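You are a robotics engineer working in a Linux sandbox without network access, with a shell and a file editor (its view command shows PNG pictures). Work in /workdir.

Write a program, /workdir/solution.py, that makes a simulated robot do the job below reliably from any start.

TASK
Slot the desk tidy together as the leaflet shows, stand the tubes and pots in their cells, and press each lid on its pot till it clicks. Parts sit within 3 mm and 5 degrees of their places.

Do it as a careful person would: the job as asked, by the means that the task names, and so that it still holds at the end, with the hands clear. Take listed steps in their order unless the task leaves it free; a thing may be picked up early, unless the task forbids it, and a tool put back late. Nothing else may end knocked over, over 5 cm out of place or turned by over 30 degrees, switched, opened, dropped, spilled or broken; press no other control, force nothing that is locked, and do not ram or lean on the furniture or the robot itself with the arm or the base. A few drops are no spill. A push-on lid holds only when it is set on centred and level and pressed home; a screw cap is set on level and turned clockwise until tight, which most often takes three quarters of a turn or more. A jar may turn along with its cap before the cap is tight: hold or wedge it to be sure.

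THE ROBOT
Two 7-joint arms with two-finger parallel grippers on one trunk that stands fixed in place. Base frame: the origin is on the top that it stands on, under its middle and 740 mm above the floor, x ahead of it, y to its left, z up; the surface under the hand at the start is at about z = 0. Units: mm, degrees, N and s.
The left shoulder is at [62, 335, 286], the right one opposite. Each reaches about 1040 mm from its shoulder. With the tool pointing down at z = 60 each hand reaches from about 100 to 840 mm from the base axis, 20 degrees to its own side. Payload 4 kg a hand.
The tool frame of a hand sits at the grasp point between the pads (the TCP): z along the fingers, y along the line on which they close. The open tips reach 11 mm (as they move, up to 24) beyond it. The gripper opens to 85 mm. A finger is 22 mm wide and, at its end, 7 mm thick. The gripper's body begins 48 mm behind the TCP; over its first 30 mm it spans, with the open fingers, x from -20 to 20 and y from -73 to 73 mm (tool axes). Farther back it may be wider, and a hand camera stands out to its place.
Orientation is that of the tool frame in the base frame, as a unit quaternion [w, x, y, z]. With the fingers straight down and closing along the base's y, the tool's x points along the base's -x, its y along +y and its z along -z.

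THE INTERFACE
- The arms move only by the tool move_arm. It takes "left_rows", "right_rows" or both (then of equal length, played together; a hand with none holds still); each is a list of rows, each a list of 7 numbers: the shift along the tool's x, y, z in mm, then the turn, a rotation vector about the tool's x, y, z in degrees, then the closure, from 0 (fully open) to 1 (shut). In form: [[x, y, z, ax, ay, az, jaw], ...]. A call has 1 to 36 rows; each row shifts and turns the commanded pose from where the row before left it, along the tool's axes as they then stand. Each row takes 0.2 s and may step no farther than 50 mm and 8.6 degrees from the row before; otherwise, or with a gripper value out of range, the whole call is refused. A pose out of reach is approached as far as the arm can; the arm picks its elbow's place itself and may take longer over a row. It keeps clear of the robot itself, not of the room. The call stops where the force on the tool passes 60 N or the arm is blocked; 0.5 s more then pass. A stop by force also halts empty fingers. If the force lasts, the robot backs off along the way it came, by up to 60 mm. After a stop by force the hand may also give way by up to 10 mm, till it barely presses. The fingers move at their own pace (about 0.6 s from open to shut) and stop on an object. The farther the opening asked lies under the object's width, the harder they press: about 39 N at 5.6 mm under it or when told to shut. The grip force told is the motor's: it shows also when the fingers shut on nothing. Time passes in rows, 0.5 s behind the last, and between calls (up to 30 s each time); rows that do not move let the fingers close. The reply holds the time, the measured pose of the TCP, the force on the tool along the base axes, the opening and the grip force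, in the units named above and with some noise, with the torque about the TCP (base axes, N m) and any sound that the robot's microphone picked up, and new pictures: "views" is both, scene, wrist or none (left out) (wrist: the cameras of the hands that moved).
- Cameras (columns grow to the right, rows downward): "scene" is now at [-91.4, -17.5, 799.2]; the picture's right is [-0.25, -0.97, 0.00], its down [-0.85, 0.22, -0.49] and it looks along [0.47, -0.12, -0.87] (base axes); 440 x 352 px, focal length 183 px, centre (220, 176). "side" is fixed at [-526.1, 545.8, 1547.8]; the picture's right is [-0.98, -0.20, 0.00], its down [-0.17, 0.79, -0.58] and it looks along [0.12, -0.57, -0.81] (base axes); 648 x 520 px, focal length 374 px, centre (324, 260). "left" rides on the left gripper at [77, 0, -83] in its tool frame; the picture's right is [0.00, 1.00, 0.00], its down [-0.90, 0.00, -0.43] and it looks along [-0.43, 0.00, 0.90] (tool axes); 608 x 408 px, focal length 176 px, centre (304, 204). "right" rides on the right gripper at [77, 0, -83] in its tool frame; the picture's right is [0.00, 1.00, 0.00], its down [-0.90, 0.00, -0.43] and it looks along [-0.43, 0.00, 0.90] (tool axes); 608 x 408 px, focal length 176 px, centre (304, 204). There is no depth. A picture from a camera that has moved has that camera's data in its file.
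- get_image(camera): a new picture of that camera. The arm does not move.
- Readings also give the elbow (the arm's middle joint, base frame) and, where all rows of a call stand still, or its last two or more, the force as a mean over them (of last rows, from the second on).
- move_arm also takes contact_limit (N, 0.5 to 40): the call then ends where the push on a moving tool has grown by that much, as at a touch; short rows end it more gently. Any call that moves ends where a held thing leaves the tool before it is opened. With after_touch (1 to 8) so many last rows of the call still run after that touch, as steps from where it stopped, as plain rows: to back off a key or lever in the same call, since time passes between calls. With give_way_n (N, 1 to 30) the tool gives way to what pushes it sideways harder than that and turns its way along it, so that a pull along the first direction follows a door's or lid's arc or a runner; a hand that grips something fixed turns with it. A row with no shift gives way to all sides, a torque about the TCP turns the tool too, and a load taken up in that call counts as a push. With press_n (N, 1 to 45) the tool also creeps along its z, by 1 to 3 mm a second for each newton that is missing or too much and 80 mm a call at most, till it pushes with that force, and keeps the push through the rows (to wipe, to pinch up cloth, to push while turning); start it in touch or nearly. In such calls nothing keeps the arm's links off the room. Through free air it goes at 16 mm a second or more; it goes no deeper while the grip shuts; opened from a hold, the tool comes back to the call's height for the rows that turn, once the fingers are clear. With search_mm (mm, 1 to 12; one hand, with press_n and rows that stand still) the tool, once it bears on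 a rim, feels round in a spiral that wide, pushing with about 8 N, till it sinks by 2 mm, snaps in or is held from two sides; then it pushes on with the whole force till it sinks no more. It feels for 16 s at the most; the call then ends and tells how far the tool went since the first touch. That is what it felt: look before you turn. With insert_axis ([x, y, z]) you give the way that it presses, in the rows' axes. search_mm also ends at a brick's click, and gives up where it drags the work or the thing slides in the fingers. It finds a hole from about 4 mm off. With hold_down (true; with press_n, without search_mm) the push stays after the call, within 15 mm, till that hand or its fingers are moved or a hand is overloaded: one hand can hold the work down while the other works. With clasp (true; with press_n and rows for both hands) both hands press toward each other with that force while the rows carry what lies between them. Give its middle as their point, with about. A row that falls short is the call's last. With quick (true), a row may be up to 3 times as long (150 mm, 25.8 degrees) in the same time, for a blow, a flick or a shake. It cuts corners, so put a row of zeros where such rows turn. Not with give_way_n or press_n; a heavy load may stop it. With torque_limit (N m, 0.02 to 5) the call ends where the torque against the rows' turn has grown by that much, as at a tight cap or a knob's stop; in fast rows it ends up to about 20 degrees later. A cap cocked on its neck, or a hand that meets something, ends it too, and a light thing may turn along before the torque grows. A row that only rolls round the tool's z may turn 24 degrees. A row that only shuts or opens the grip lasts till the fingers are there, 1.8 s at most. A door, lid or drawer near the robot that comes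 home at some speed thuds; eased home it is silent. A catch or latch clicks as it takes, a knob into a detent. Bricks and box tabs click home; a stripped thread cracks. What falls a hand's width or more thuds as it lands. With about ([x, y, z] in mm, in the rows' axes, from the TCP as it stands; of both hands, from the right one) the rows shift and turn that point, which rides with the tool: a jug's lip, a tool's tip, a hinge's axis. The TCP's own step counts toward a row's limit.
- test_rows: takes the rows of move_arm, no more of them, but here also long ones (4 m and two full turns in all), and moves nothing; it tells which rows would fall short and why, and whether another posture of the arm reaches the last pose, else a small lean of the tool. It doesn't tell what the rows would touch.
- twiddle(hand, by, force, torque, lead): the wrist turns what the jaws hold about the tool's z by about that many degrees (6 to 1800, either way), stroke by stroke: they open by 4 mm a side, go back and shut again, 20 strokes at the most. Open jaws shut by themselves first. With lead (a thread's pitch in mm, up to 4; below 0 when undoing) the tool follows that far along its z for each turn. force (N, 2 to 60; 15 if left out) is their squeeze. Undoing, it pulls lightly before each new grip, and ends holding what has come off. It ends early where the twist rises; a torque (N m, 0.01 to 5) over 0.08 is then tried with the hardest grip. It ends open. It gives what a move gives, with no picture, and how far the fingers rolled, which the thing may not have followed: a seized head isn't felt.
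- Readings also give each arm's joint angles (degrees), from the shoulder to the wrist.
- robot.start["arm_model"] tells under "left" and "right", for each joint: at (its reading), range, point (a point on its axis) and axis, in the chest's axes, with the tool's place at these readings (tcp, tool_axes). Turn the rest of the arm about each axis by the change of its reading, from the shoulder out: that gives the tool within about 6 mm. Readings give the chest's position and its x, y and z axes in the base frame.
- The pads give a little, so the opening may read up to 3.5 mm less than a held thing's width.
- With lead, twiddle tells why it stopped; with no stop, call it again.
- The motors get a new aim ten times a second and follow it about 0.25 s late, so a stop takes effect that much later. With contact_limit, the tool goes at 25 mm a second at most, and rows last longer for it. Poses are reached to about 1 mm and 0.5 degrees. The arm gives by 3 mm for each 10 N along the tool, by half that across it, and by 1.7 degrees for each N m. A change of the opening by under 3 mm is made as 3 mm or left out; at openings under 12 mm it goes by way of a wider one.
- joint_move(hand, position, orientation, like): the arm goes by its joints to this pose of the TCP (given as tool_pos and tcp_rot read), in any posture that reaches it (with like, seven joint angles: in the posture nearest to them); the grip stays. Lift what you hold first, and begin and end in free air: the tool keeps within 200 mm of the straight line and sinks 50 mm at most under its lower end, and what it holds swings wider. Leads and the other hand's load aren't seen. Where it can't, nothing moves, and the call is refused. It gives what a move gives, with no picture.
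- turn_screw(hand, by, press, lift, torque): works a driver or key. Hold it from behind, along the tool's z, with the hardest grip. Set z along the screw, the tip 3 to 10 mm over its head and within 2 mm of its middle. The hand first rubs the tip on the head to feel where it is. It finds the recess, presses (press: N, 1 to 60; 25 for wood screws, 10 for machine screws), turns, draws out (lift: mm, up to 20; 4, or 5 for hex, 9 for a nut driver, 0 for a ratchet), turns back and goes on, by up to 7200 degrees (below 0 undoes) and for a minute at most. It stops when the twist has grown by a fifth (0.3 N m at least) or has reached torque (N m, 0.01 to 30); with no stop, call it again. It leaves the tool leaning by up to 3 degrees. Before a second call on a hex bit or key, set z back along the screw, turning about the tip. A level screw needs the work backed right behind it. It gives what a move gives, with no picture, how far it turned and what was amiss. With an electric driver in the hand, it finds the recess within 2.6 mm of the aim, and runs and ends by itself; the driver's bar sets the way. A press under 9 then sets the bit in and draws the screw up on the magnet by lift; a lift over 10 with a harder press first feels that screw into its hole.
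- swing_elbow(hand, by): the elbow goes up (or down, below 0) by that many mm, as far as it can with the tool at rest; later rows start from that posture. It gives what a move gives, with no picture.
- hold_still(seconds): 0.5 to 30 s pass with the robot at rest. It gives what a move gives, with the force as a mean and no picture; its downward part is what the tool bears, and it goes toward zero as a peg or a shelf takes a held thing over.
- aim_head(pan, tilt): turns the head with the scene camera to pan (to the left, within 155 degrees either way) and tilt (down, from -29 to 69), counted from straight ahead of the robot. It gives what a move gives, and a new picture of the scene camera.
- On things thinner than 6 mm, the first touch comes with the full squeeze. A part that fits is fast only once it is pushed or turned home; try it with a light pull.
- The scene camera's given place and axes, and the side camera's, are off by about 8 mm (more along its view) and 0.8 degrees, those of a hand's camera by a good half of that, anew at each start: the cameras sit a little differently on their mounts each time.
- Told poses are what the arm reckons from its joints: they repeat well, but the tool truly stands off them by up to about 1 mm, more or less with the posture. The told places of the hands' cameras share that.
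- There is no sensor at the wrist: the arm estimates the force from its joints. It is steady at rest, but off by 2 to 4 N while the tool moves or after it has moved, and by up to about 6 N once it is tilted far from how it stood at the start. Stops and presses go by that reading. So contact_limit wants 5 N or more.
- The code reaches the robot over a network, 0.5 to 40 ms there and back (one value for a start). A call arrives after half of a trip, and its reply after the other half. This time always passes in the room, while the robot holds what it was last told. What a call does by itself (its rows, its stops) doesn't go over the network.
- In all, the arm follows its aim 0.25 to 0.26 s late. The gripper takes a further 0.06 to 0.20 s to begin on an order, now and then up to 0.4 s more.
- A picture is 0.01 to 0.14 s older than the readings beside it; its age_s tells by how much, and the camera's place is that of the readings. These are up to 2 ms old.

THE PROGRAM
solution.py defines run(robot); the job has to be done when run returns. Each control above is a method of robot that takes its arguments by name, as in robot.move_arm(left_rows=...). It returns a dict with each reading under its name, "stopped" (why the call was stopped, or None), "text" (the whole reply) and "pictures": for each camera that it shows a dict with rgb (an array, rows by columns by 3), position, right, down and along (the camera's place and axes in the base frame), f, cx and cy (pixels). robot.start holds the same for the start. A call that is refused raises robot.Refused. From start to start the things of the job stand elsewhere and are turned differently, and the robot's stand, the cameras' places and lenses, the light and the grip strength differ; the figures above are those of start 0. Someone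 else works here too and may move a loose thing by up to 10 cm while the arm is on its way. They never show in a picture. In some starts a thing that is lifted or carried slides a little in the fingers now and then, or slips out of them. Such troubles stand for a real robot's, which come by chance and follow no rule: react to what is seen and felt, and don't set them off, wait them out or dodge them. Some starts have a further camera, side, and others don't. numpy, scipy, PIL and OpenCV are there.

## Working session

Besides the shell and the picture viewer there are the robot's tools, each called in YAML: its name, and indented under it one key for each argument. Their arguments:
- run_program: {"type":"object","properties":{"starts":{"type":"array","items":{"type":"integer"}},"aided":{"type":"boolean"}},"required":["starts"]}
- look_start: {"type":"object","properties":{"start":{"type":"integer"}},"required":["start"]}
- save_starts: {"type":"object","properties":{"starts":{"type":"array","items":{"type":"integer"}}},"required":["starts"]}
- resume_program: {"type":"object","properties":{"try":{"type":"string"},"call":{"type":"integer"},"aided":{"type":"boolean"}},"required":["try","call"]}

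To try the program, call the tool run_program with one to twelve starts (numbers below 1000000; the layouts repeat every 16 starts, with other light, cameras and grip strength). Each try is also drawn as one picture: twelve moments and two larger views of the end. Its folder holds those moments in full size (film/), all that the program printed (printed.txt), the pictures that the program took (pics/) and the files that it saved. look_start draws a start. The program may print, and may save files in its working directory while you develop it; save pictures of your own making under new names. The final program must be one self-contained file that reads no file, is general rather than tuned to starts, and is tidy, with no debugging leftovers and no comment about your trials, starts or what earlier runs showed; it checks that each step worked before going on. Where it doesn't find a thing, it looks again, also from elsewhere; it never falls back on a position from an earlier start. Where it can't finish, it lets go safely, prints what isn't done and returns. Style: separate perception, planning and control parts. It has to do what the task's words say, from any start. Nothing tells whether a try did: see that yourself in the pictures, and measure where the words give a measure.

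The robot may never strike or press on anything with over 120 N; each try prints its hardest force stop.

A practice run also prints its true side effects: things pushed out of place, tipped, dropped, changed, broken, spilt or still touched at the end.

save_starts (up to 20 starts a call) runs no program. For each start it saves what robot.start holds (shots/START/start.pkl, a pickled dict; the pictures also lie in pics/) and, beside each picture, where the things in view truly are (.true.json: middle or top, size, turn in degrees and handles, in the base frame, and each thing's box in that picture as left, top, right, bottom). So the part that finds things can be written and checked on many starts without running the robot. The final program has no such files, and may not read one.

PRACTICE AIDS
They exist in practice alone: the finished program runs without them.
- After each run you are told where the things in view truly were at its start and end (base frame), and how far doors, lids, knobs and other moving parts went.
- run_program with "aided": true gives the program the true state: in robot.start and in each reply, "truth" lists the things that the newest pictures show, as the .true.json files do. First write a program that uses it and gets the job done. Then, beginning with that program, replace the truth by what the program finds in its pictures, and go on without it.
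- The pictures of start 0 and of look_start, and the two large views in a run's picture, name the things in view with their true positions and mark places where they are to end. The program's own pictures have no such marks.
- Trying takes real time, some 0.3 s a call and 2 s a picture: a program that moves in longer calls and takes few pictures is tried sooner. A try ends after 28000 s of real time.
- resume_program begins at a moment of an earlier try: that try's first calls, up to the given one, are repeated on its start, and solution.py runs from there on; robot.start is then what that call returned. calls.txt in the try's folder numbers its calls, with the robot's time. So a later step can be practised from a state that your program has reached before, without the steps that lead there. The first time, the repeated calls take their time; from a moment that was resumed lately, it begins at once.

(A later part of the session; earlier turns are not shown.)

```bash
cd /workdir/dev/src; cat 00_head* 05_robot* 10_kit*
```

```text
"""Assembles the desk tidy: panels into the base, tubes and pots into their cells, lids on the pots.

Units are mm, degrees and N.  A hand's heading is the compass direction in which its camera looks
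when the fingers point down.  The base's own axes are u (across the grooves) and v (along them,
away from the red edge).
"""
import contextlib
import itertools
import math
from dataclasses import dataclass, field, replace
from functools import lru_cache, partial
from operator import attrgetter, itemgetter

import cv2
import numpy as np
from scipy.ndimage import gaussian_filter1d
from scipy.optimize import least_squares
from scipy.spatial import ConvexHull, KDTree
from scipy.spatial.transform import Rotation

# ======================================================================================
# Geometry
# ======================================================================================

DOWN = np.diag([-1.0, 1.0, -1.0])
UP = np.array([0.0, 0.0, 1.0])

first = itemgetter(0)
by_cost = attrgetter("cost")
by_sureness = attrgetter("sureness")


def wrap(angle):
    return (angle + 180.0) % 360.0 - 180.0


def turn(vector):
    return Rotation.from_rotvec(vector, degrees=True).as_matrix()


def turn_vector(matrix):
    return Rotation.from_matrix(matrix).as_rotvec(degrees=True)


def shortest_turn(start, end):
    return Rotation.align_vectors([end], [start])[0].as_matrix()


def about_z(angle):
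    c, s = math.cos(math.radians(angle)), math.sin(math.radians(angle))
    return np.array([[c, -s, 0.0], [s, c, 0.0], [0.0, 0.0, 1.0]])


def bearing(vector):
    return math.degrees(math.atan2(vector[1], vector[0]))


def unit(vectors):
    return vectors / np.maximum(np.linalg.norm(vectors, axis=-1, keepdims=True), 1e-9)


@dataclass
class Pose:
    """A rigid frame: its origin and its axes (columns)."""
    pos: np.ndarray
    rot: np.ndarray

    def __post_init__(self):
        self.pos = np.array(self.pos, float)

    def __matmul__(self, other):
        return Pose(self.apply(other.pos), self.rot @ other.rot)

    def apply(self, points):
        return np.asarray(points, float) @ self.rot.T + self.pos

    def local(self, points):
        return (np.asarray(points, float) - self.pos) @ self.rot

    def inverse(self):
        return Pose(-self.pos @ self.rot, self.rot.T)

    def shifted(self, by):
        return Pose(self.pos + by, self.rot)

    def at_height(self, z):
        return Pose([self.pos[0], self.pos[1], z], self.rot)

    def nudged(self, six):
        """The frame after a shift and a turn in its own axes."""
        return self @ Pose(six[:3], turn(six[3:]))

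    @property
    def yaw(self):
        return bearing(self.rot[:, 0])

    @property
    def tilt(self):
        return math.degrees(math.acos(np.clip(self.rot[2, 2], -1.0, 1.0)))

    @property
    def heading(self):
        return bearing(self.rot[:, 1]) - 90.0


def level(x, y, z, yaw=0.0):
    return Pose([x, y, z], about_z(yaw))


def spun(pose, angle):
    return pose @ level(0.0, 0.0, 0.0, angle)


def pointing_down(pos, heading, lean=0.0):
    """A tool pose with the fingers down, leaning toward the heading by so many degrees."""
    return Pose(pos, about_z(heading) @ turn([0.0, -lean, 0.0]) @ DOWN)


class Solid:
    """The convex hull of some points."""

    def __init__(self, points):
        planes = np.unique(ConvexHull(points).equations.round(4), axis=0)
        self.normals, self.offsets = planes[:, :3], planes[:, 3]

    def entry(self, eye, points, margin=0.0):
        """At what share of the way to each point a ray from the eye meets the solid, grown by the margin."""
        outside = self.normals @ eye + self.offsets - margin
        closing = (eye - points) @ self.normals.T
        crossing = outside / np.where(np.abs(closing) < 1e-9, 1e-9, closing)
        enter = np.where(closing > -1e-9, crossing, 0.0).max(-1)
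        return np.where(enter < np.where(closing > -1e-9, np.inf, crossing).min(-1), enter, np.inf)

    def hides(self, eye, points, margin=0.0):
        return self.entry(eye, points, margin) < 1.0


def circle(radius, z, count=24):
    angle = np.arange(count) * 2 * np.pi / count
    return np.stack([radius * np.cos(angle), radius * np.sin(angle), np.full(count, float(z))], -1)


def cylinder(radius, low, high, count=32):
    return np.r_[circle(radius, low, count), circle(radius, high, count)]


def block(half, top):
    return np.array(list(itertools.product((-half[0], half[0]), (-half[1], half[1]), (0.0, top))))


def apart(one, other):
    """How far two poses are apart as seen from above."""
    return float(np.linalg.norm(one.pos[:2] - other.pos[:2]))


# ======================================================================================
# The hand, in the tool's frame
# ======================================================================================

FULL_OPENING = 85.0
CAMERA_MOUNT = Pose([77.0, 0.0, -82.6], np.array([[0.0, 1.0, 0.0], [-0.9026, 0.0, -0.4305],
                                                  [-0.4305, 0.0, 0.9026]]).T)
CAMERA_AND_WRIST = np.array([[[30, -25, -125], [97, 25, -72]], [[-48, -48, -360], [48, 48, -200]]], float)


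def tip_reach(opening):
    """How far the finger tips stand beyond the TCP."""
    return float(np.interp(opening, [0, 20, 45, 55, 70, 85], [24.3, 24.2, 22.0, 20.2, 16.5, 11.0]))


@lru_cache(maxsize=64)
def gripper_boxes(opening):
    """The gripper as boxes, each given by two opposite corners."""
    tip, gap = tip_reach(opening), opening / 2
    boxes = [[[-20, -42, -100], [20, 42, -48]], [[-38, -38, -200], [38, 38, -90]], [[-56, -18, -125], [-30, 18, -77]]]
    spans = [(11, gap, gap + 7.5, tip - 7, tip), (11, gap, gap + 12.5, tip - 42, tip - 7),
             (14, gap, gap + 33, tip - 54, tip - 42)]
    inner, outer = np.linspace(gap, 5, 5), np.linspace(gap + 33, 63 + 0.12 * opening, 5)
    z = np.linspace(tip - 54, -90, 5)
    spans += [(19.5, inner[i], outer[i], z[i], z[i - 1]) for i in range(1, 5)]
    boxes += [[[-x, side * y0, z0], [x, side * y1, z1]] for x, y0, y1, z0, z1 in spans for side in (-1, 1)]
    return np.array(boxes, float)


# ======================================================================================
# The kit, as the leaflet shows it
# ======================================================================================

PITCH = 56.0
BOARD = 4.0
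NOTCH = 4.6
FLUTE = 7.6
BASE_HALF = (100.0, 75.5)
BASE_TOP = 15.0
FRONT_STRIPE = 72.0
GROOVE_FLOOR = 7.0
GROOVE_HALF = (3.3, 68.5)
GROOVES = (-1.5 * PITCH, -0.5 * PITCH, 0.5 * PITCH, 1.5 * PITCH)
RACK_PITCH = 34.0
RACK_TOP = 14.0
RACK_FLOOR = 6.0
LEAFLET_FOOT, LEAFLET_SLOPE, LEAFLET_SPANS = 75.0, 1.3, ((-220, 220), (385, 820))
WALL = 255.0
CUP_RADIUS = 22.0
CUP_BORE = 18.5
LID_DISC = 11.0
KNOB_RADIUS = 7.1
PLUG = 6.0
COLOURS = {"purple": (280.0, 48.0, 0.12), "teal": (180.0, 22.0, 0.39), "blue": (216.0, 17.0, 0.33),
           "yellow": (52.0, 15.0, 0.33), "orange": (25.0, 11.0, 0.33), "red": (3.0, 12.0, 0.33)}


@dataclass(eq=False)
class Part:
    """A part's frame lies in the middle of its underside; `home` is that frame in the base's.

    Each kind gives the `corners` of its hull, points `filling` its coloured body and the `outline` of its top."""
    name: str
    home: Pose
    height: float

    @property
    def middle(self):
        return self.height / 2 * UP

    def turned_over(self, pose):
        """The pose in which the part takes up the same room with its top and its foot swapped."""
        return pose @ Pose(2.0 * self.filling().mean(0) * UP, turn([0.0, 180.0, 0.0]))


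def upper_face(pose):
    """Toward which end of its x a lying or leaning panel has its upper face: 1 or -1."""
    return math.copysign(1.0, pose.rot[2, 0])


@dataclass(eq=False)
class Panel(Part):
    """Its x is across the board, its y along it and uphill; `height` is that of its middle.

    The corrugation that shows in its top edge runs along x = `zigzag`.  A notch is given by its y
    and the heights between which it runs; `shade` is how much browner than wood its faces are."""
    half_length: float
    slope: float
    zigzag: float
    notches: list
    shade: tuple
    width = BOARD

    def top(self, y):
        return self.height + self.slope * y

    def corners(self):
        return np.array([[x, y, z] for x in (-BOARD / 2, BOARD / 2) for y in (-self.half_length, self.half_length)
                         for z in (0.0, self.top(y))])

    def border(self, grown=0.0):
        """The corners of its middle plane, in order round it."""
        ends = self.half_length + grown
        return np.array([[0.0, -ends, -grown], [0.0, -ends, self.top(-ends) + grown],
                         [0.0, ends, self.top(ends) + grown], [0.0, ends, -grown]])

    def filling(self):
        front_low, front_high, back_high, back_low = self.border(-4.0)
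        return np.linspace(np.linspace(front_low, front_high, 3), np.linspace(back_low, back_high, 3), 7).reshape(-1, 3)

    def outline(self):
        return np.array([[x, y, self.top(y)] for x in (-BOARD / 2, BOARD / 2)
                         for y in np.linspace(-self.half_length, self.half_length, round(self.half_length / 2.5))])

    def stood_up(self, pose):
        """The pose turned about the panel's foot till it no longer leans."""
        return pose.nudged([0, 0, 0, 0, math.degrees(math.atan2(pose.rot[2, 0], pose.rot[2, 2])), 0])

    def laid_flat(self, pose, z):
        """The pose turned the shortest way till the panel lies flat, with its middle at the height z."""
        axes = shortest_turn(pose.rot[:, 0], upper_face(pose) * UP) @ pose.rot
        return Pose([*pose.apply(self.middle)[:2], z], axes) @ level(*-self.middle)


@dataclass(eq=False)
class Cup(Part):
    """A tube, which is open at both ends, or a pot.

    Its colour is a hue, how far the light may shift that, and the least saturation."""
    colour: tuple
    width = 2 * CUP_RADIUS

    def corners(self):
        return cylinder(CUP_RADIUS, 0.0, self.height, 12)

    def filling(self):
        return np.concatenate([circle(CUP_RADIUS - 3.0, z, 6) for z in np.linspace(4.0, self.height - 4.0, 4)])

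    def outline(self):
        return circle(CUP_RADIUS, self.height, 32)


@dataclass(eq=False)
class Lid(Part):
    colour: tuple
    pot: Cup
    width = 2 * KNOB_RADIUS

    def corners(self):
        return np.r_[cylinder(CUP_RADIUS, PLUG, LID_DISC, 12), circle(KNOB_RADIUS, self.height, 6)]

    def filling(self):
        return np.concatenate([circle(radius, (PLUG + LID_DISC) / 2, 10) for radius in (15.0, CUP_RADIUS - 1.5)])

    def outline(self):
        return np.r_[circle(CUP_RADIUS, LID_DISC), circle(KNOB_RADIUS, self.height, 8)]


SLOPING = [Panel(f"sloping panel {number}", level(u, 0.0, GROOVE_FLOOR), 56.0, 68.0, 0.25, -0.7,
                 [(-PITCH, 25.0, 38.0), (0.0, 32.0, 52.0), (PITCH, 39.0, 66.0)], (0.07, 0.8))
           for number, u in enumerate(GROOVES, 1)]
SLOTTED = [Panel(f"{name} slotted panel", level(0.0, row * PITCH, BASE_TOP, 90.0), height, 96.0, 0.0, 0.6,
                 [(u, 0.0, height / 2) for u in GROOVES], (-0.75, -0.15))
           for name, row, height in (("tall", 1, 62.0), ("medium", 0, 48.0), ("low", -1, 34.0))]
TUBES = [Cup(f"{name} tube", level(column * PITCH, PITCH / 2, BASE_TOP), height, COLOURS[name])
         for name, column, height in (("purple", 1, 88.0), ("teal", 0, 100.0), ("blue", -1, 112.0))]
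POTS = [Cup(f"{name} pot", level(column * PITCH, -PITCH / 2, BASE_TOP), 62.0, COLOURS[name])
        for name, column in (("red", -1), ("orange", 0), ("yellow", 1))]
LIDS = [Lid(f"{pot.name} lid", pot.home.shifted((pot.height - PLUG) * UP), 26.0, pot.colour, pot) for pot in POTS]
STEPS = [SLOPING, *([panel] for panel in SLOTTED), TUBES, POTS, LIDS]
PARTS = [part for step in STEPS for part in step]


@dataclass(eq=False)
class Rack:
    """A tray with a row of panels along its x."""
    name: str
    half: tuple
    panels: list

    def seat(self, panel):
        return level(RACK_PITCH * (self.panels.index(panel) - (len(self.panels) - 1) / 2), 0.0, RACK_FLOOR)


RACKS = [Rack("rack of sloping panels", (63.3, 76.6), SLOPING),
         Rack("rack of slotted panels", (46.0, 104.6), SLOTTED[::-1])]


@dataclass
class Scene:
    """What is known of the table: loose parts have a pose on it, fitted ones a pose in the base's frame.

    The grid of panels has some play in the base.  Once it is complete, `base` goes by the grid, and `play`
    is the base's own pose in that frame.
    `bumps` are points where the fingers have lately been stopped or have found no hold."""
    base: Pose = None
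    racks: dict = field(default_factory=dict)
    loose: dict = field(default_factory=dict)
    fitted: dict = field(default_factory=dict)
    bumps: list = field(default_factory=list)
    play: Pose = field(default_factory=partial(level, 0.0, 0.0, 0.0))

    def poses(self, but=()):
        poses = {**self.loose, **{part: self.base @ pose for part, pose in self.fitted.items()}}
        return {part: pose for part, pose in poses.items() if part not in but}

    def place(self, part):
        """Where a part belongs on the base itself."""
        return self.play @ part.home

    def seat(self, panel):
        """Where a panel stands in its rack."""
        return next(pose @ rack.seat(panel) for rack, pose in self.racks.items() if panel in rack.panels)

    def leaflets(self, grown=0.0):
        """The wedges that the leaflets take up, leaning back behind the slotted panels."""
        section = ((-grown, 0.0), (200.0, 0.0), (200.0 - grown, 200.0 * LEAFLET_SLOPE))
        return [Solid(self.racks[RACKS[1]].apply([[LEAFLET_FOOT + back, y, z] for y in span for back, z in section]))
                for span in LEAFLET_SPANS]

    def trays(self, top=BASE_TOP):
        """The corners of the base and of the racks."""
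        racks = [pose.apply(block(rack.half, top)) for rack, pose in self.racks.items()]
        return [self.base.apply(block(BASE_HALF, top)), *racks]

    def solids(self, but=()):
        """What may hide a thing from view: the parts and the leaflets."""
        return [Solid(pose.apply(part.corners())) for part, pose in self.poses(but).items()] + self.leaflets(-6.0)
```

```bash
cd /workdir/dev/src; cat 35_plan*
```

```text
# ======================================================================================
# Planning: grips
# ======================================================================================

TALLEST = BASE_TOP + max(tube.height for tube in TUBES)
LOOKING_HEIGHT = TALLEST + 40.0
SWINGING_HEIGHT = TALLEST + 100.0
CARRYING_HEIGHT = TALLEST + 135.0
COLUMN_RADIUS = 72.0
UPRIGHT = 10.0
DEEPEST = 34.0


def robot_outline(arms):
    """Points on the robot's post and on the columns of its arms."""
    plate = [[x, y, 115.0] for x in (-70, 0, 40, 70) for y in (-22, 0, 22)]
    pole = [circle(22.0, z, 10) + [10.0 - 0.146 * (z - 110.0), 0.0, 0.0] for z in range(110, 600, 30)]
    columns = [circle(COLUMN_RADIUS, z, 16) + [*arm.shoulder[:2], 0.0] for arm in arms for z in range(20, 380, 30)]
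    return np.concatenate([plate, circle(42.0, 80.0), *pole, *columns])


def backdrop(scene):
    """Points on the wall, and on the leaflets that lean against it behind the slotted panels."""
    wall = [[WALL, y, z] for y in range(-700, 700, 20) for z in range(0, 500, 25)]
    leaflets = [[LEAFLET_FOOT + back, y, LEAFLET_SLOPE * back]
                for back in range(0, 200, 10) for span in LEAFLET_SPANS for y in np.linspace(*span, 30)]
    return scene.racks[RACKS[1]].apply(wall + leaflets)


def clearance(tool, opening, points):
    """How near the hand comes to any of the points; below zero it overlaps them."""
    local = tool.local(points)
    local = local[(np.abs(local[:, :2]).max(1) < 125.0) & (local[:, 2] < 50.0)]
    boxes = np.concatenate([gripper_boxes(opening), CAMERA_AND_WRIST])
    outside = np.abs(local[:, None] - boxes.mean(1)) - np.abs(boxes[:, 1] - boxes[:, 0]) / 2
    distance = np.linalg.norm(np.maximum(outside, 0.0), axis=-1) + np.minimum(outside.max(-1), 0.0)
    return distance.min(initial=30.0)


def approach_opening(part):
    return part.width + (10.0 if isinstance(part, Panel) else 14.0)


def gripping_opening(part):
    return part.width - 4.0 if isinstance(part, Cup) else 0.0


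def release_opening(part):
    return part.width + (5.0 if isinstance(part, Cup) else 7.0)


def grasps(part):
    """The ways to hold the part by its top, cheapest first: (cost, the tool's pose in the part's frame)."""
    def hold(top, depth, heading=0.0, lean=0.0, along=0.0):
        reach = tip_reach(part.width) * math.cos(math.radians(lean)) + 7.0 * math.sin(math.radians(lean))
        return pointing_down([0.0, along, top - depth + reach], heading, lean)

    if isinstance(part, Panel):
        ways = [(0.9 * (DEEPEST - depth) + 0.5 * abs(along) + 3.0 * (heading < 0),
                 hold(part.top(along), depth, heading, 0.0, along))
                for depth in (DEEPEST, 27.0, 20.0, 14.0, 9.0) for heading in (90.0, -90.0)
                for along in (0, -12, 12, -28, 28, -44, 44) if depth < part.top(along) - 13.0]
    else:
        depths = (12.0,) if isinstance(part, Lid) else (DEEPEST, 27.0, 20.0, 15.0, 11.5)
        ways = [(0.4 * lean + 0.4 * (depths[0] - depth), hold(part.height, depth, 0.0, lean))
                for depth in depths for lean in (0.0, 12.0, 24.0, 34.0)]
    return [(cost - min(map(first, ways)), grasp) for cost, grasp in sorted(ways, key=first)]


def between_pads(part, grasp):
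    """A grasp as it is once the pads have centred the part and squared it up."""
    if not isinstance(part, Panel):
        return Pose(grasp.pos * [1, 0, 1], grasp.rot)
    squared = shortest_turn(grasp.rot[:, 1], [np.sign(grasp.rot[0, 1]), 0.0, 0.0])
    return Pose(grasp.pos * [0, 1, 1], squared @ grasp.rot)


@dataclass
class Plan:
    """Which arm holds a part how, and how the part's frame is spun where it is taken and where it is put."""
    arm: object
    grasp: Pose
    spin_from: float
    spin_to: float
    cost: float


AWKWARD = 35.0
CRAMPED = 90.0


def pose_cost(arm, tool, opening, points=np.zeros((0, 3))):
    """How awkward it is to come down to this pose: over CRAMPED where the hand meets things, infinite out of reach."""
    low, high = arm.posture(tool), arm.posture(tool.at_height(max(tool.pos[2], CARRYING_HEIGHT)))
    if low is None or high is None or max(abs(low[5]), abs(high[5])) > 112.0:
        return math.inf
    if abs(low[6]) > 158.0 or abs(low[6] + wrap(arm.roll(tool) - low[6])) > 166.0:
        return math.inf
    room = clearance(tool, opening, points)
    strain = max(0.0, 45.0 - high[3]) + max(0.0, low[3] - 130.0) + max(0.0, abs(low[6]) - 140.0)
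    crossing = max(0.0, 220.0 - np.linalg.norm((tool.pos - arm.other_shoulder)[:2]))
    return 0.4 * strain + 0.08 * crossing + (40.0 / (room + 0.7) if room > 0.0 else 60.0 - 30.0 * room)


def obstacles(part, scene, arms):
    """Points on all that the hand must keep off, but for the table and the trays."""
    others = [pose.apply(other.outline()[::1 + 2 * (share < 1.0)] * [1.0, 1.0, share])
              for other, pose in scene.poses(but=[part]).items()
              for share in ((1.0,) if isinstance(other, Lid) else (1.0, 0.75, 0.5, 0.25, 0.0))]
    return np.concatenate([robot_outline(arms), backdrop(scene), *others, *scene.bumps])


def near(points, place):
    return points[np.linalg.norm(points[:, :2] - place[:2], axis=1) < 330.0]


def floor(scene, place, radius=200.0, step=7.0):
    """Points on the table and on the trays round a place."""
    grid = around(place, radius, step)
    points = np.c_[grid.x.ravel(), grid.y.ravel(), np.zeros(grid.x.size)]
    for tray in scene.trays():
        points[Solid(tray).hides(np.array([*place[:2], 1e6]), points + UP), 2] = BASE_TOP
    return points


def rims(scene, corners):
    """Points just under the tops of the trays, unless the part with these corners lies as high."""
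    tops = [np.linspace(np.linspace(*tray[[1, 3]], 40), np.linspace(*tray[[5, 7]], 40), 40).reshape(-1, 3)
            for tray in scene.trays(BASE_TOP - 2.5)]
    return np.concatenate(tops)[:None if corners[:, 2].min() < BASE_TOP - 5.0 else 0]


def best_plan(part, pose, target, points, arms, working, surcharge=lambda arm, grasp: 0.0):
    """The best way to take the part from a pose to the target pose; None if there is none."""
    ends = [(pose, approach_opening(part), near(points, pose.pos)),
            (target, release_opening(part), near(points, target.pos))]
    spins = np.array([0.0] if isinstance(part, Panel) else np.arange(0.0, 360.0, 10.0))
    best = Plan(None, None, 0.0, 0.0, math.inf)
    for cost, grasp in grasps(part):
        for arm in arms if cost < best.cost else []:
            costs, rolls = [], []
            for place, opening, things in ends:
                tools = [spun(place, spin) @ grasp for spin in spins]
                costs.append(np.array([pose_cost(arm, tool, opening, things) for tool in tools]))
                rolls.append(np.array([arm.roll(tool) for tool in tools]))
            total = (cost + surcharge(arm, grasp) + 5.0 * (arm is not working) + costs[0][:, None] + costs[1]
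                     + 0.01 * (np.abs(rolls[0][:, None] - rolls[1]) + np.abs(rolls[0][:, None] - arm.joints[6])))
            if total.min() < best.cost:
                best = Plan(arm, grasp, *spins[list(np.unravel_index(total.argmin(), total.shape))], total.min())
    return best if best.arm else None


def astride(panel, pose, grasp):
    """Where the finger tips just straddle a leaning panel's top edge, turned as for a grasp once it stands up."""
    along, axes = grasp.pos[1], (panel.stood_up(pose) @ grasp).rot
    edge = pose.apply([0.0, along, panel.top(along) - 4.0])
    return Pose(edge, axes) @ level(0.0, 0.0, 4.5 - tip_reach(approach_opening(panel)))


def plan_taking(part, scene, arms, working):
    """How to take a part by its top from where it is to its place; None if it has fallen so that this can't be done."""
    pose, target, points = scene.poses()[part], scene.base @ part.home, obstacles(part, scene, arms)
    if pose.tilt < UPRIGHT:
        return best_plan(part, pose, target, points, arms, working)
    if isinstance(part, Panel) and pose.tilt < 62.0:
        points = np.r_[points, floor(scene, pose.pos)]
        plan = best_plan(part, part.stood_up(pose), target, points, arms, working,
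                         lambda arm, grasp: pose_cost(arm, astride(part, pose, grasp), approach_opening(part), points))
        return plan if plan and plan.cost < 2 * CRAMPED else None
    return None


# ======================================================================================
# Planning: fallen parts
# ======================================================================================

@dataclass
class Pinch:
    """A grip across a fallen part, and the pose that the part is then brought to."""
    arm: object
    tool: Pose
    width: float
    goal: Pose
    cost: float


def edge_grips(panel, pose):
    """Grips across a lying panel, from edge to edge: (cost, the tool's pose, the width).

    Where it leans, the hand leans with it more or less: a skew grip holds badly, a leaning hand meets the table."""
    lengthwise = pose.rot @ unit(np.array([0.0, 1.0, panel.slope / 2]))
    flat_way = unit(np.cross(UP, lengthwise))
    slant = -math.degrees(math.asin(upper_face(pose) * pose.rot[:, 0] @ flat_way))
    leans = (0.0, slant / 2, slant) if abs(slant) > 5.0 else (0.0,)
    for along, side, lean in itertools.product(np.arange(-4, 5) * 17.5, (1.0, -1.0), leans):
        if 0.0 <= along * side < panel.half_length - 15.0:
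            closing = turn(lean * lengthwise) @ flat_way
            axes = np.array([side * lengthwise, -side * closing, np.cross(closing, lengthwise)]).T
            corners = [[x, along, z] for x in (-BOARD / 2, BOARD / 2) for z in (0.0, panel.top(along))]
            section = pose.apply(corners) @ axes
            width = np.ptp(section[:, 1]) + 11.0 * panel.slope
            middle = [*section.mean(0)[:2], section[:, 2].max() + 0.5 - tip_reach(width)]
            uphill = np.clip(lean / 8.0, -2.5, 2.5) * closing
            yield max(0.0, abs(slant - lean) - 5.0) + 0.03 * lean ** 2, Pose(axes @ middle + uphill, axes), width


def hand_points(tool, opening):
    """Points all through a hand."""
    shares = np.array(list(itertools.product(np.linspace(0.0, 1.0, 4), repeat=3)))
    boxes = np.concatenate([gripper_boxes(opening), CAMERA_AND_WRIST])
    return tool.apply((boxes[:, :1] + shares * (boxes[:, 1:] - boxes[:, :1])).reshape(-1, 3))


MEETING_PLACE = np.array([400.0, 0.0, 250.0])


def steepness(pose):
    """How far from flat a panel lies."""
    return math.degrees(math.acos(min(1.0, abs(pose.rot[2, 0]))))


def plan_passing(panel, pose, holding, width, taker, scene, points):
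    """How the taker grips a panel that the other hand holds out by its edges; None if there is no room for that."""
    other_hand = np.concatenate([hand_points(holding, width) + [shift, 0.0, 0.0] for shift in (-5.0, 5.0)])
    plan = best_plan(panel, pose, scene.base @ panel.home, np.r_[points, other_hand], [taker], taker)
    return plan if plan and plan.cost < CRAMPED else None


def ways_to_pass(panel, pose, scene, arms, points):
    """The edge grips on a lying panel with which one hand can hold it out, top edge first, to the other."""
    for (cost, tool, width), (giver, taker) in itertools.product(edge_grips(panel, pose), (arms, arms[::-1])):
        rolled = turn([45.0 * giver.mirror, 0.0, 0.0]) @ about_z(90.0 * upper_face(pose) * giver.mirror)
        for yaw in (0.0, 30.0, -30.0, 55.0, -55.0) if pose_cost(giver, tool, width) < AWKWARD else ():
            meeting = Pose(MEETING_PLACE, about_z(yaw) @ rolled)
            holding = meeting @ pose.inverse() @ tool
            strain = pose_cost(giver, holding, width) + 0.3 * abs(yaw)
            plan = strain < AWKWARD and plan_passing(panel, meeting, holding, width, taker, scene, points)
            if plan:
                yield Pinch(giver, tool, width, meeting, cost + strain + 0.4 * plan.cost)
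                break


def plan_handover(panel, scene, arms):
    """How to pick a lying panel up and pass it to the other hand; None if the fingers have no room at its edges."""
    pose, points = scene.loose[panel], obstacles(panel, scene, arms)
    things = np.r_[points, rims(scene, pose.apply(panel.corners()))]
    pinches = [replace(pinch, cost=pinch.cost + pose_cost(pinch.arm, pinch.tool, pinch.width + 11.0, things))
               for pinch in ways_to_pass(panel, pose, scene, arms, points)]
    return min((pinch for pinch in pinches if pinch.cost < 1.3 * CRAMPED), key=by_cost, default=None)


def poses_beside(panel, pose, taker):
    """Poses from which the taker sees the under face of a held-out panel, clear of its top edge."""
    below = -upper_face(pose)
    ways = [[pose @ pointing_down([below * aside, 0.0, panel.height + 50.0], heading) for aside in (120.0, 70.0)]
            for heading in (90.0, -90.0)]
    return min(ways, key=lambda tools: pose_cost(taker, tools[1], FULL_OPENING))


def showing_pose():
    """Where a hand holds a panel up for the other to look at."""
    return pointing_down(MEETING_PLACE + 30.0 * UP, 180.0)


def poses_facing(place, arm):
    """Poses from which the arm sees the face of a panel that is held up at a place."""
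    return [viewpoint(arm, place, -90.0 * arm.mirror + aside, 35.0, 270.0) for aside in (-20.0, 20.0)]


@dataclass
class Drag:
    """Where the shut fingers come down, on a fallen panel's face or behind its end, and how they shift it."""
    arm: object
    tool: Pose
    shift: np.ndarray
    on_face: bool
    cost: float


def pulls(panel, pose, arms, points):
    """The ways to shift a fallen panel by bearing on its upper face, which slips where that slopes."""
    presses, downhill = [], upper_face(pose) * pose.rot[:, 0]
    for arm, along, share, heading in itertools.product(arms, (0, -25, 25), (0.5, 0.3, 0.7), range(0, 360, 30)):
        spot = pose.apply([upper_face(pose) * BOARD / 2, along, share * panel.top(along)])
        tool = pointing_down(spot + tip_reach(0.0) * UP, heading)
        presses.append((pose_cost(arm, tool, 0.0, points) + 0.1 * abs(along) + 20.0 * abs(share - 0.5), arm, tool))
    cost, arm, tool = min(presses, key=first)
    for way, length in itertools.product(circle(1.0, 0.0, 12), (25.0, 45.0, 70.0, 100.0)):
        if steepness(pose) < 35.0 or downhill @ way > 0.3:
            slip = 2.0 * max(0.0, steepness(pose) - 10.0) * (1.0 - unit(downhill[:2]) @ way[:2])
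            arrival = pose_cost(arm, tool.shifted(length * way), 0.0, points)
            yield Drag(arm, tool, length * way, True, cost + arrival + slip)


def pushes(panel, pose, arms, points):
    """The ways to shift a fallen panel lengthwise by pushing at one of its ends."""
    for side, length in itertools.product((1.0, -1.0), (55.0, 90.0, 125.0, 160.0)):
        way, end, ways = side * unit(pose.rot[:, 1] * [1, 1, 0]), -side * panel.half_length, []
        for arm, share, spin in itertools.product(arms, (0.2, 0.35, 0.5, 0.65, 0.8), (90.0, -90.0)):
            spot = pose.apply([0.0, end, share * panel.top(end)])
            tool = pointing_down(spot - 20.0 * way + (tip_reach(0.0) - 3.0) * UP, bearing(way) + spin)
            cost = max(pose_cost(arm, tool.shifted(gone * way), 0.0, points) for gone in np.linspace(0.0, length, 5))
            ways.append(Drag(arm, tool, length * way, False, cost + 20.0 * abs(share - 0.5)))
        yield min(ways, key=by_cost)


def plan_drag(panel, scene, arms):
    """How to shift a fallen panel so that it comes to lie flat, with room for the fingers at its edges."""
    pose, points = scene.loose[panel], near(obstacles(panel, scene, arms), scene.loose[panel].pos)
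    lowest = min(BASE_TOP, pose.apply(panel.corners())[:, 2].min())
    flat, all_points = panel.laid_flat(pose, lowest + BOARD / 2), np.r_[points, floor(scene, pose.pos)]
    things = all_points[all_points[:, 2] > max(lowest + 6.0, min(BASE_TOP + 1.0, pose.apply(panel.middle)[2]))]
    pinches = list(ways_to_pass(panel, flat, scene, arms, points))
    in_the_way = np.r_[points, rims(scene, flat.apply(panel.corners()))]

    def swept(moved):
        _, y, z = moved.local(things).T
        return np.sum((np.abs(y) < panel.half_length + 2.0) & (z > -2.0) & (z < panel.top(y) + 2.0))

    def outcome(shift):
        moved = flat.shifted(shift)
        costs = [pinch.cost + pose_cost(pinch.arm, pinch.tool.shifted(shift), pinch.width + 20.0, in_the_way)
                 for pinch in pinches]
        return (min(costs, default=CRAMPED) + 0.15 * np.linalg.norm(shift) + 0.04 * apart(moved, level(*MEETING_PLACE))
                + 4.0 * swept(moved) + swept(flat.shifted(shift / 2)))

    drags = [replace(drag, cost=drag.cost + outcome(drag.shift))
             for drag in (*pulls(panel, pose, arms, points), *pushes(panel, pose, arms, all_points))]
    note('drags', drags)
    return min((drag for drag in drags if drag.cost < 3 * CRAMPED), key=by_cost, default=None)


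def cross_grips(part, pose, scene, arms, points):
    """Grips across a fallen cup or lid: (cost, arm, the tool's pose, how far it leans toward the part's top)."""
    toward_top, width = bearing(pose.rot[:, 2]), 2 * CUP_RADIUS
    centres = pose.apply([part.filling().mean(0), *[(part.height - 16.0) * UP] * isinstance(part, Cup)])
    things = np.r_[near(points, centres[0]), floor(scene, centres[0], 150.0, 10.0)]
    for arm, centre, lean, side, deep in itertools.product(arms, centres, range(-15, 61, 15), (1, -1), (10.0, 4.0)):
        tool = pointing_down(centre, toward_top + 90.0 + 90.0 * side, side * lean)
        tool = tool @ level(0.0, 0.0, deep - tip_reach(width))
        yield pose_cost(arm, tool, width + 11.0, things) + 10.0 - deep, arm, tool, lean


def free_stands(places, scene, points):
    """Those of the places that have room for a cup on the bare table, each with the points on what is round it."""
    for place in places:
        things = np.r_[near(points, place), floor(scene, place, 150.0, 10.0)]
        if np.all((things[:, 2] < 1.0) | (np.linalg.norm((things - place)[:, :2], axis=1) > CUP_RADIUS + 8.0)):
            yield place * [1, 1, 0], things


def plan_standing_up(part, places, scene, arms):
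    """How to grip a fallen cup or lid and set it down at a free one of the places, turned as far up as can be."""
    pose, points = scene.loose[part], obstacles(part, scene, arms)
    toward_top, width = bearing(pose.rot[:, 2]), 2 * CUP_RADIUS
    stands, grips = list(free_stands(places, scene, points))[-4:], cross_grips(part, pose, scene, arms, points)
    best = Pinch(None, None, width, None, 2 * CRAMPED)
    for (cost, arm, tool, lean), end_lean in itertools.product(sorted(grips, key=first), (45.0, 60.0, 75.0)):
        turned = min(pose.tilt, lean + end_lean)
        cost += 0.2 * end_lean + 1.5 * (pose.tilt - turned)
        for (place, things), spin in itertools.product(stands, range(0, 360, 20)) if cost < best.cost else []:
            axes = about_z(spin) @ turn(about_z(toward_top) @ [0.0, -turned, 0.0]) @ pose.rot
            goal = Pose(place - (part.corners() @ axes.T)[:, 2].min() * UP, axes)
            total = cost + pose_cost(arm, goal @ pose.inverse() @ tool, width + 9.0, things)
            if total < best.cost:
                best = Pinch(arm, tool, width, goal, total)
    return best if best.arm else None


# ======================================================================================
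# Planning: ways and viewpoints
# ======================================================================================

def straight(start, goal, step=40.0, spin=None):
    """Poses along the straight way to the goal; `spin` is the turn about the vertical on the way."""
    spin = wrap(goal.heading - start.heading) if spin is None else spin
    rest = turn_vector((about_z(spin) @ start.rot).T @ goal.rot)
    way, angle = np.linalg.norm(goal.pos - start.pos), abs(spin) + np.linalg.norm(rest)
    count = max(1, math.ceil(way / step), math.ceil(angle / 8.4))
    return [Pose(start.pos + share * (goal.pos - start.pos), about_z(share * spin) @ start.rot @ turn(share * rest))
            for share in np.arange(1, count + 1) / count]


def kept_off(arm, tool):
    """The pose moved to where the hand can turn freely: within reach, and off the post and the arms' columns."""
    for _ in range(3):
        wrist, longest = arm.wrist(tool), 0.975 * (arm.upper_arm + arm.forearm)
        beyond = np.linalg.norm(wrist[:2]) - math.sqrt(max(0.0, longest ** 2 - wrist[2] ** 2))
        tool = tool.shifted(-max(0.0, beyond) * unit(wrist * [1, 1, 0]))
        for centre, radius in ((np.zeros(2), 150.0), (arm.shoulder[:2], 210.0), (arm.other_shoulder[:2], 175.0)):
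            way = tool.pos[:2] - centre
            tool = tool.shifted(np.r_[unit(way) * max(0.0, radius - np.linalg.norm(way)), 0.0])
    return tool


def route(arm, goal, height):
    """Rows that go up to the height at least, across without overrunning the last joint, and down to the goal.

    For a wide turn the fingers point straight down, so that the wrist doesn't swing out."""
    start, end = (pose.at_height(max(pose.pos[2], height)) for pose in (arm.aim, goal))
    roll = arm.roll(end) - arm.joints[6] - wrap(arm.roll(start) - arm.joints[6])
    spin = wrap(arm.way(end) - arm.way(start)) - arm.mirror * roll
    begin, finish = (kept_off(arm, pointing_down(pose.pos, pose.heading) if abs(spin) > 45.0 else pose)
                     for pose in (start, end))
    poses = [arm.aim]
    for pose in [start, begin, *(kept_off(arm, pose) for pose in straight(begin, finish, spin=spin)), end, goal]:
        step = poses[-1].inverse() @ pose
        if np.linalg.norm(step.pos) > 0.01 or np.linalg.norm(turn_vector(step.rot)) > 0.01:
            poses += straight(poses[-1], pose, 45.0)
        if (pose is start or pose is end) and abs(pose.pos[2] - (arm.aim if pose is start else goal).pos[2]) > 20.0:
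            poses.append(pose)
    return poses[1:] or [goal]


def viewpoint(arm, target, heading, lean=0.0, distance=250.0, aside=0.0):
    """A tool pose from which the camera has the target in clear view."""
    tool = pointing_down(np.zeros(3), heading, lean)
    sight = about_z(heading) @ turn([0.0, -lean - 15.0, 0.0]) @ -UP
    tool = tool.shifted(target - distance * sight - tool.rot @ CAMERA_MOUNT.pos + aside * tool.rot[:, 1])
    tool = kept_off(arm, tool.at_height(max(tool.pos[2], LOOKING_HEIGHT)))
    return tool if abs(arm.roll(tool)) < 160.0 else viewpoint(arm, target, heading + 15.0, lean, distance, aside)


def overhead(arm, target):
    """A tool pose that has the camera straight above the target, with the wrist turned little."""
    def above(heading):
        tool = pointing_down([*target[:2], max(LOOKING_HEIGHT, target[2] + 70.0)], heading)
        return tool.shifted(-CAMERA_MOUNT.pos[0] * tool.rot[:, 0])

    def cost(tool):
        roll = arm.roll(tool)
        return 4.0 * apart(tool, kept_off(arm, tool)) + abs(roll - arm.joints[6]) + 10.0 * max(0.0, abs(roll) - 150.0)

    return kept_off(arm, min((above(arm.aim.heading + spin) for spin in range(0, 360, 15)), key=cost))


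def ring_poses(arm, place, points):
    """Poses that show a place aslant from four sides and from above, as far as the arm can get there."""
    def candidates(side, radii):
        for radius, heading in itertools.product(radii, np.arange(0.0, 360.0, 20.0)):
            eye = place * [1, 1, 0] + about_z(side) @ [radius, 0.0, 0.0]
            tool = pointing_down(eye + (LOOKING_HEIGHT + 35.0) * UP, heading)
            tool = tool.shifted(-CAMERA_MOUNT.pos[0] * tool.rot[:, 0])
            cost, in_view = pose_cost(arm, tool, FULL_OPENING, points), -50.0 < (eye - place) @ tool.rot[:, 0] < 110.0
            if in_view and apart(tool, kept_off(arm, tool)) < 1.0 and cost < 15.0:
                yield cost - 0.2 * radius + 0.03 * abs(arm.roll(tool) - arm.joints[6]), tool

    nearest = bearing(arm.aim.pos - place) // 90 * 90
    stations = [(nearest + 90.0 * quarter, (185.0, 130.0, 75.0)) for quarter in range(4)] + [(0.0, (0.0,))]
    return [min(found, key=first)[1] for station in stations for found in [list(candidates(*station))] if found]


def in_turn(arm, poses):
    """The poses in the order that turns the wrist least."""
    return sorted(poses, key=arm.roll, reverse=bool(arm.joints[6] > 0))


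def calibration_poses(arm, base):
    """Poses that show the base from all round."""
    way = bearing(base.pos - arm.shoulder)
    poses = [viewpoint(arm, base.apply(BASE_TOP * UP), way + heading, lean, distance, aside)
             for heading, lean, distance, aside in ((60, 0, 280, -60), (75, -12, 240, 60), (150, 10, 260, 60),
                                                    (170, -10, 240, -60), (240, 0, 240, 30), (300, 0, 240, -30))]
    return in_turn(arm, poses)


def overview_poses(arm, place, distance):
    """Poses that show a place from three sides, as far as the arm reaches them."""
    way = bearing(place - arm.shoulder)
    poses = [viewpoint(arm, place, way + heading, 0.0, distance) for heading in (90.0, 180.0, 270.0)]
    return in_turn(arm, [pose for pose in poses if arm.posture(pose) is not None])


def tilt_in(panel, hold, aside, beyond):
    """A sloping panel's way into its groove, which is hardly longer than it, as poses in the base's frame.

    It has three legs: one lower corner dips in first, slides to the groove's end, and the rest is let down after it."""
    end = -1.0 if hold.taken.heading > 0 else 1.0
    u = panel.home.pos[0] + aside

    def corner_at(v, z, pitch):
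        return Pose([u, end * v, z], turn([-end * pitch, 0.0, 0.0])) @ level(0.0, -end * panel.half_length, 0.0)

    near, far = panel.half_length - 3.5, panel.half_length + 0.9 + beyond
    dip = [corner_at(near, z, 4.0) for z in np.linspace(BASE_TOP + 3.0, BASE_TOP - 5.0, 5)]
    slide = [corner_at(v, BASE_TOP - 5.0, 4.0) for v in np.linspace(near, far, 5)]
    let_down = [corner_at(far + 1.2 * share, BASE_TOP - 5.0, 4.0 - 4.0 * share) for share in np.arange(1, 7) / 6]
    sink = [corner_at(far + 1.2, z, 0.0) for z in np.linspace(BASE_TOP - 6.5, GROOVE_FLOOR - 3.5, 5)]
    return dip, slide, let_down + sink


def entry_height(part):
    """How far above its place a part is still free of the tidy."""
    if isinstance(part, Panel):
        return part.height + 5.0
    return 14.0 if isinstance(part, Lid) else 70.0 if part in TUBES else 56.0


def survey_poses(arm):
    """Two high poses that show the arm's half of the table."""
    if arm.side == "left":
        return [pointing_down([250, 60, 380], 90), pointing_down([400, 150, 380], 180)]
    return [pointing_down([400, -270, 380], 180), pointing_down([220, -170, 380], 270)]


def parking_pose(arm):
    """A pose that keeps the arm out of the other's way."""
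    return pointing_down([330, 480, 360], 170) if arm.side == "left" else pointing_down([330, -500, 360], 190)
```

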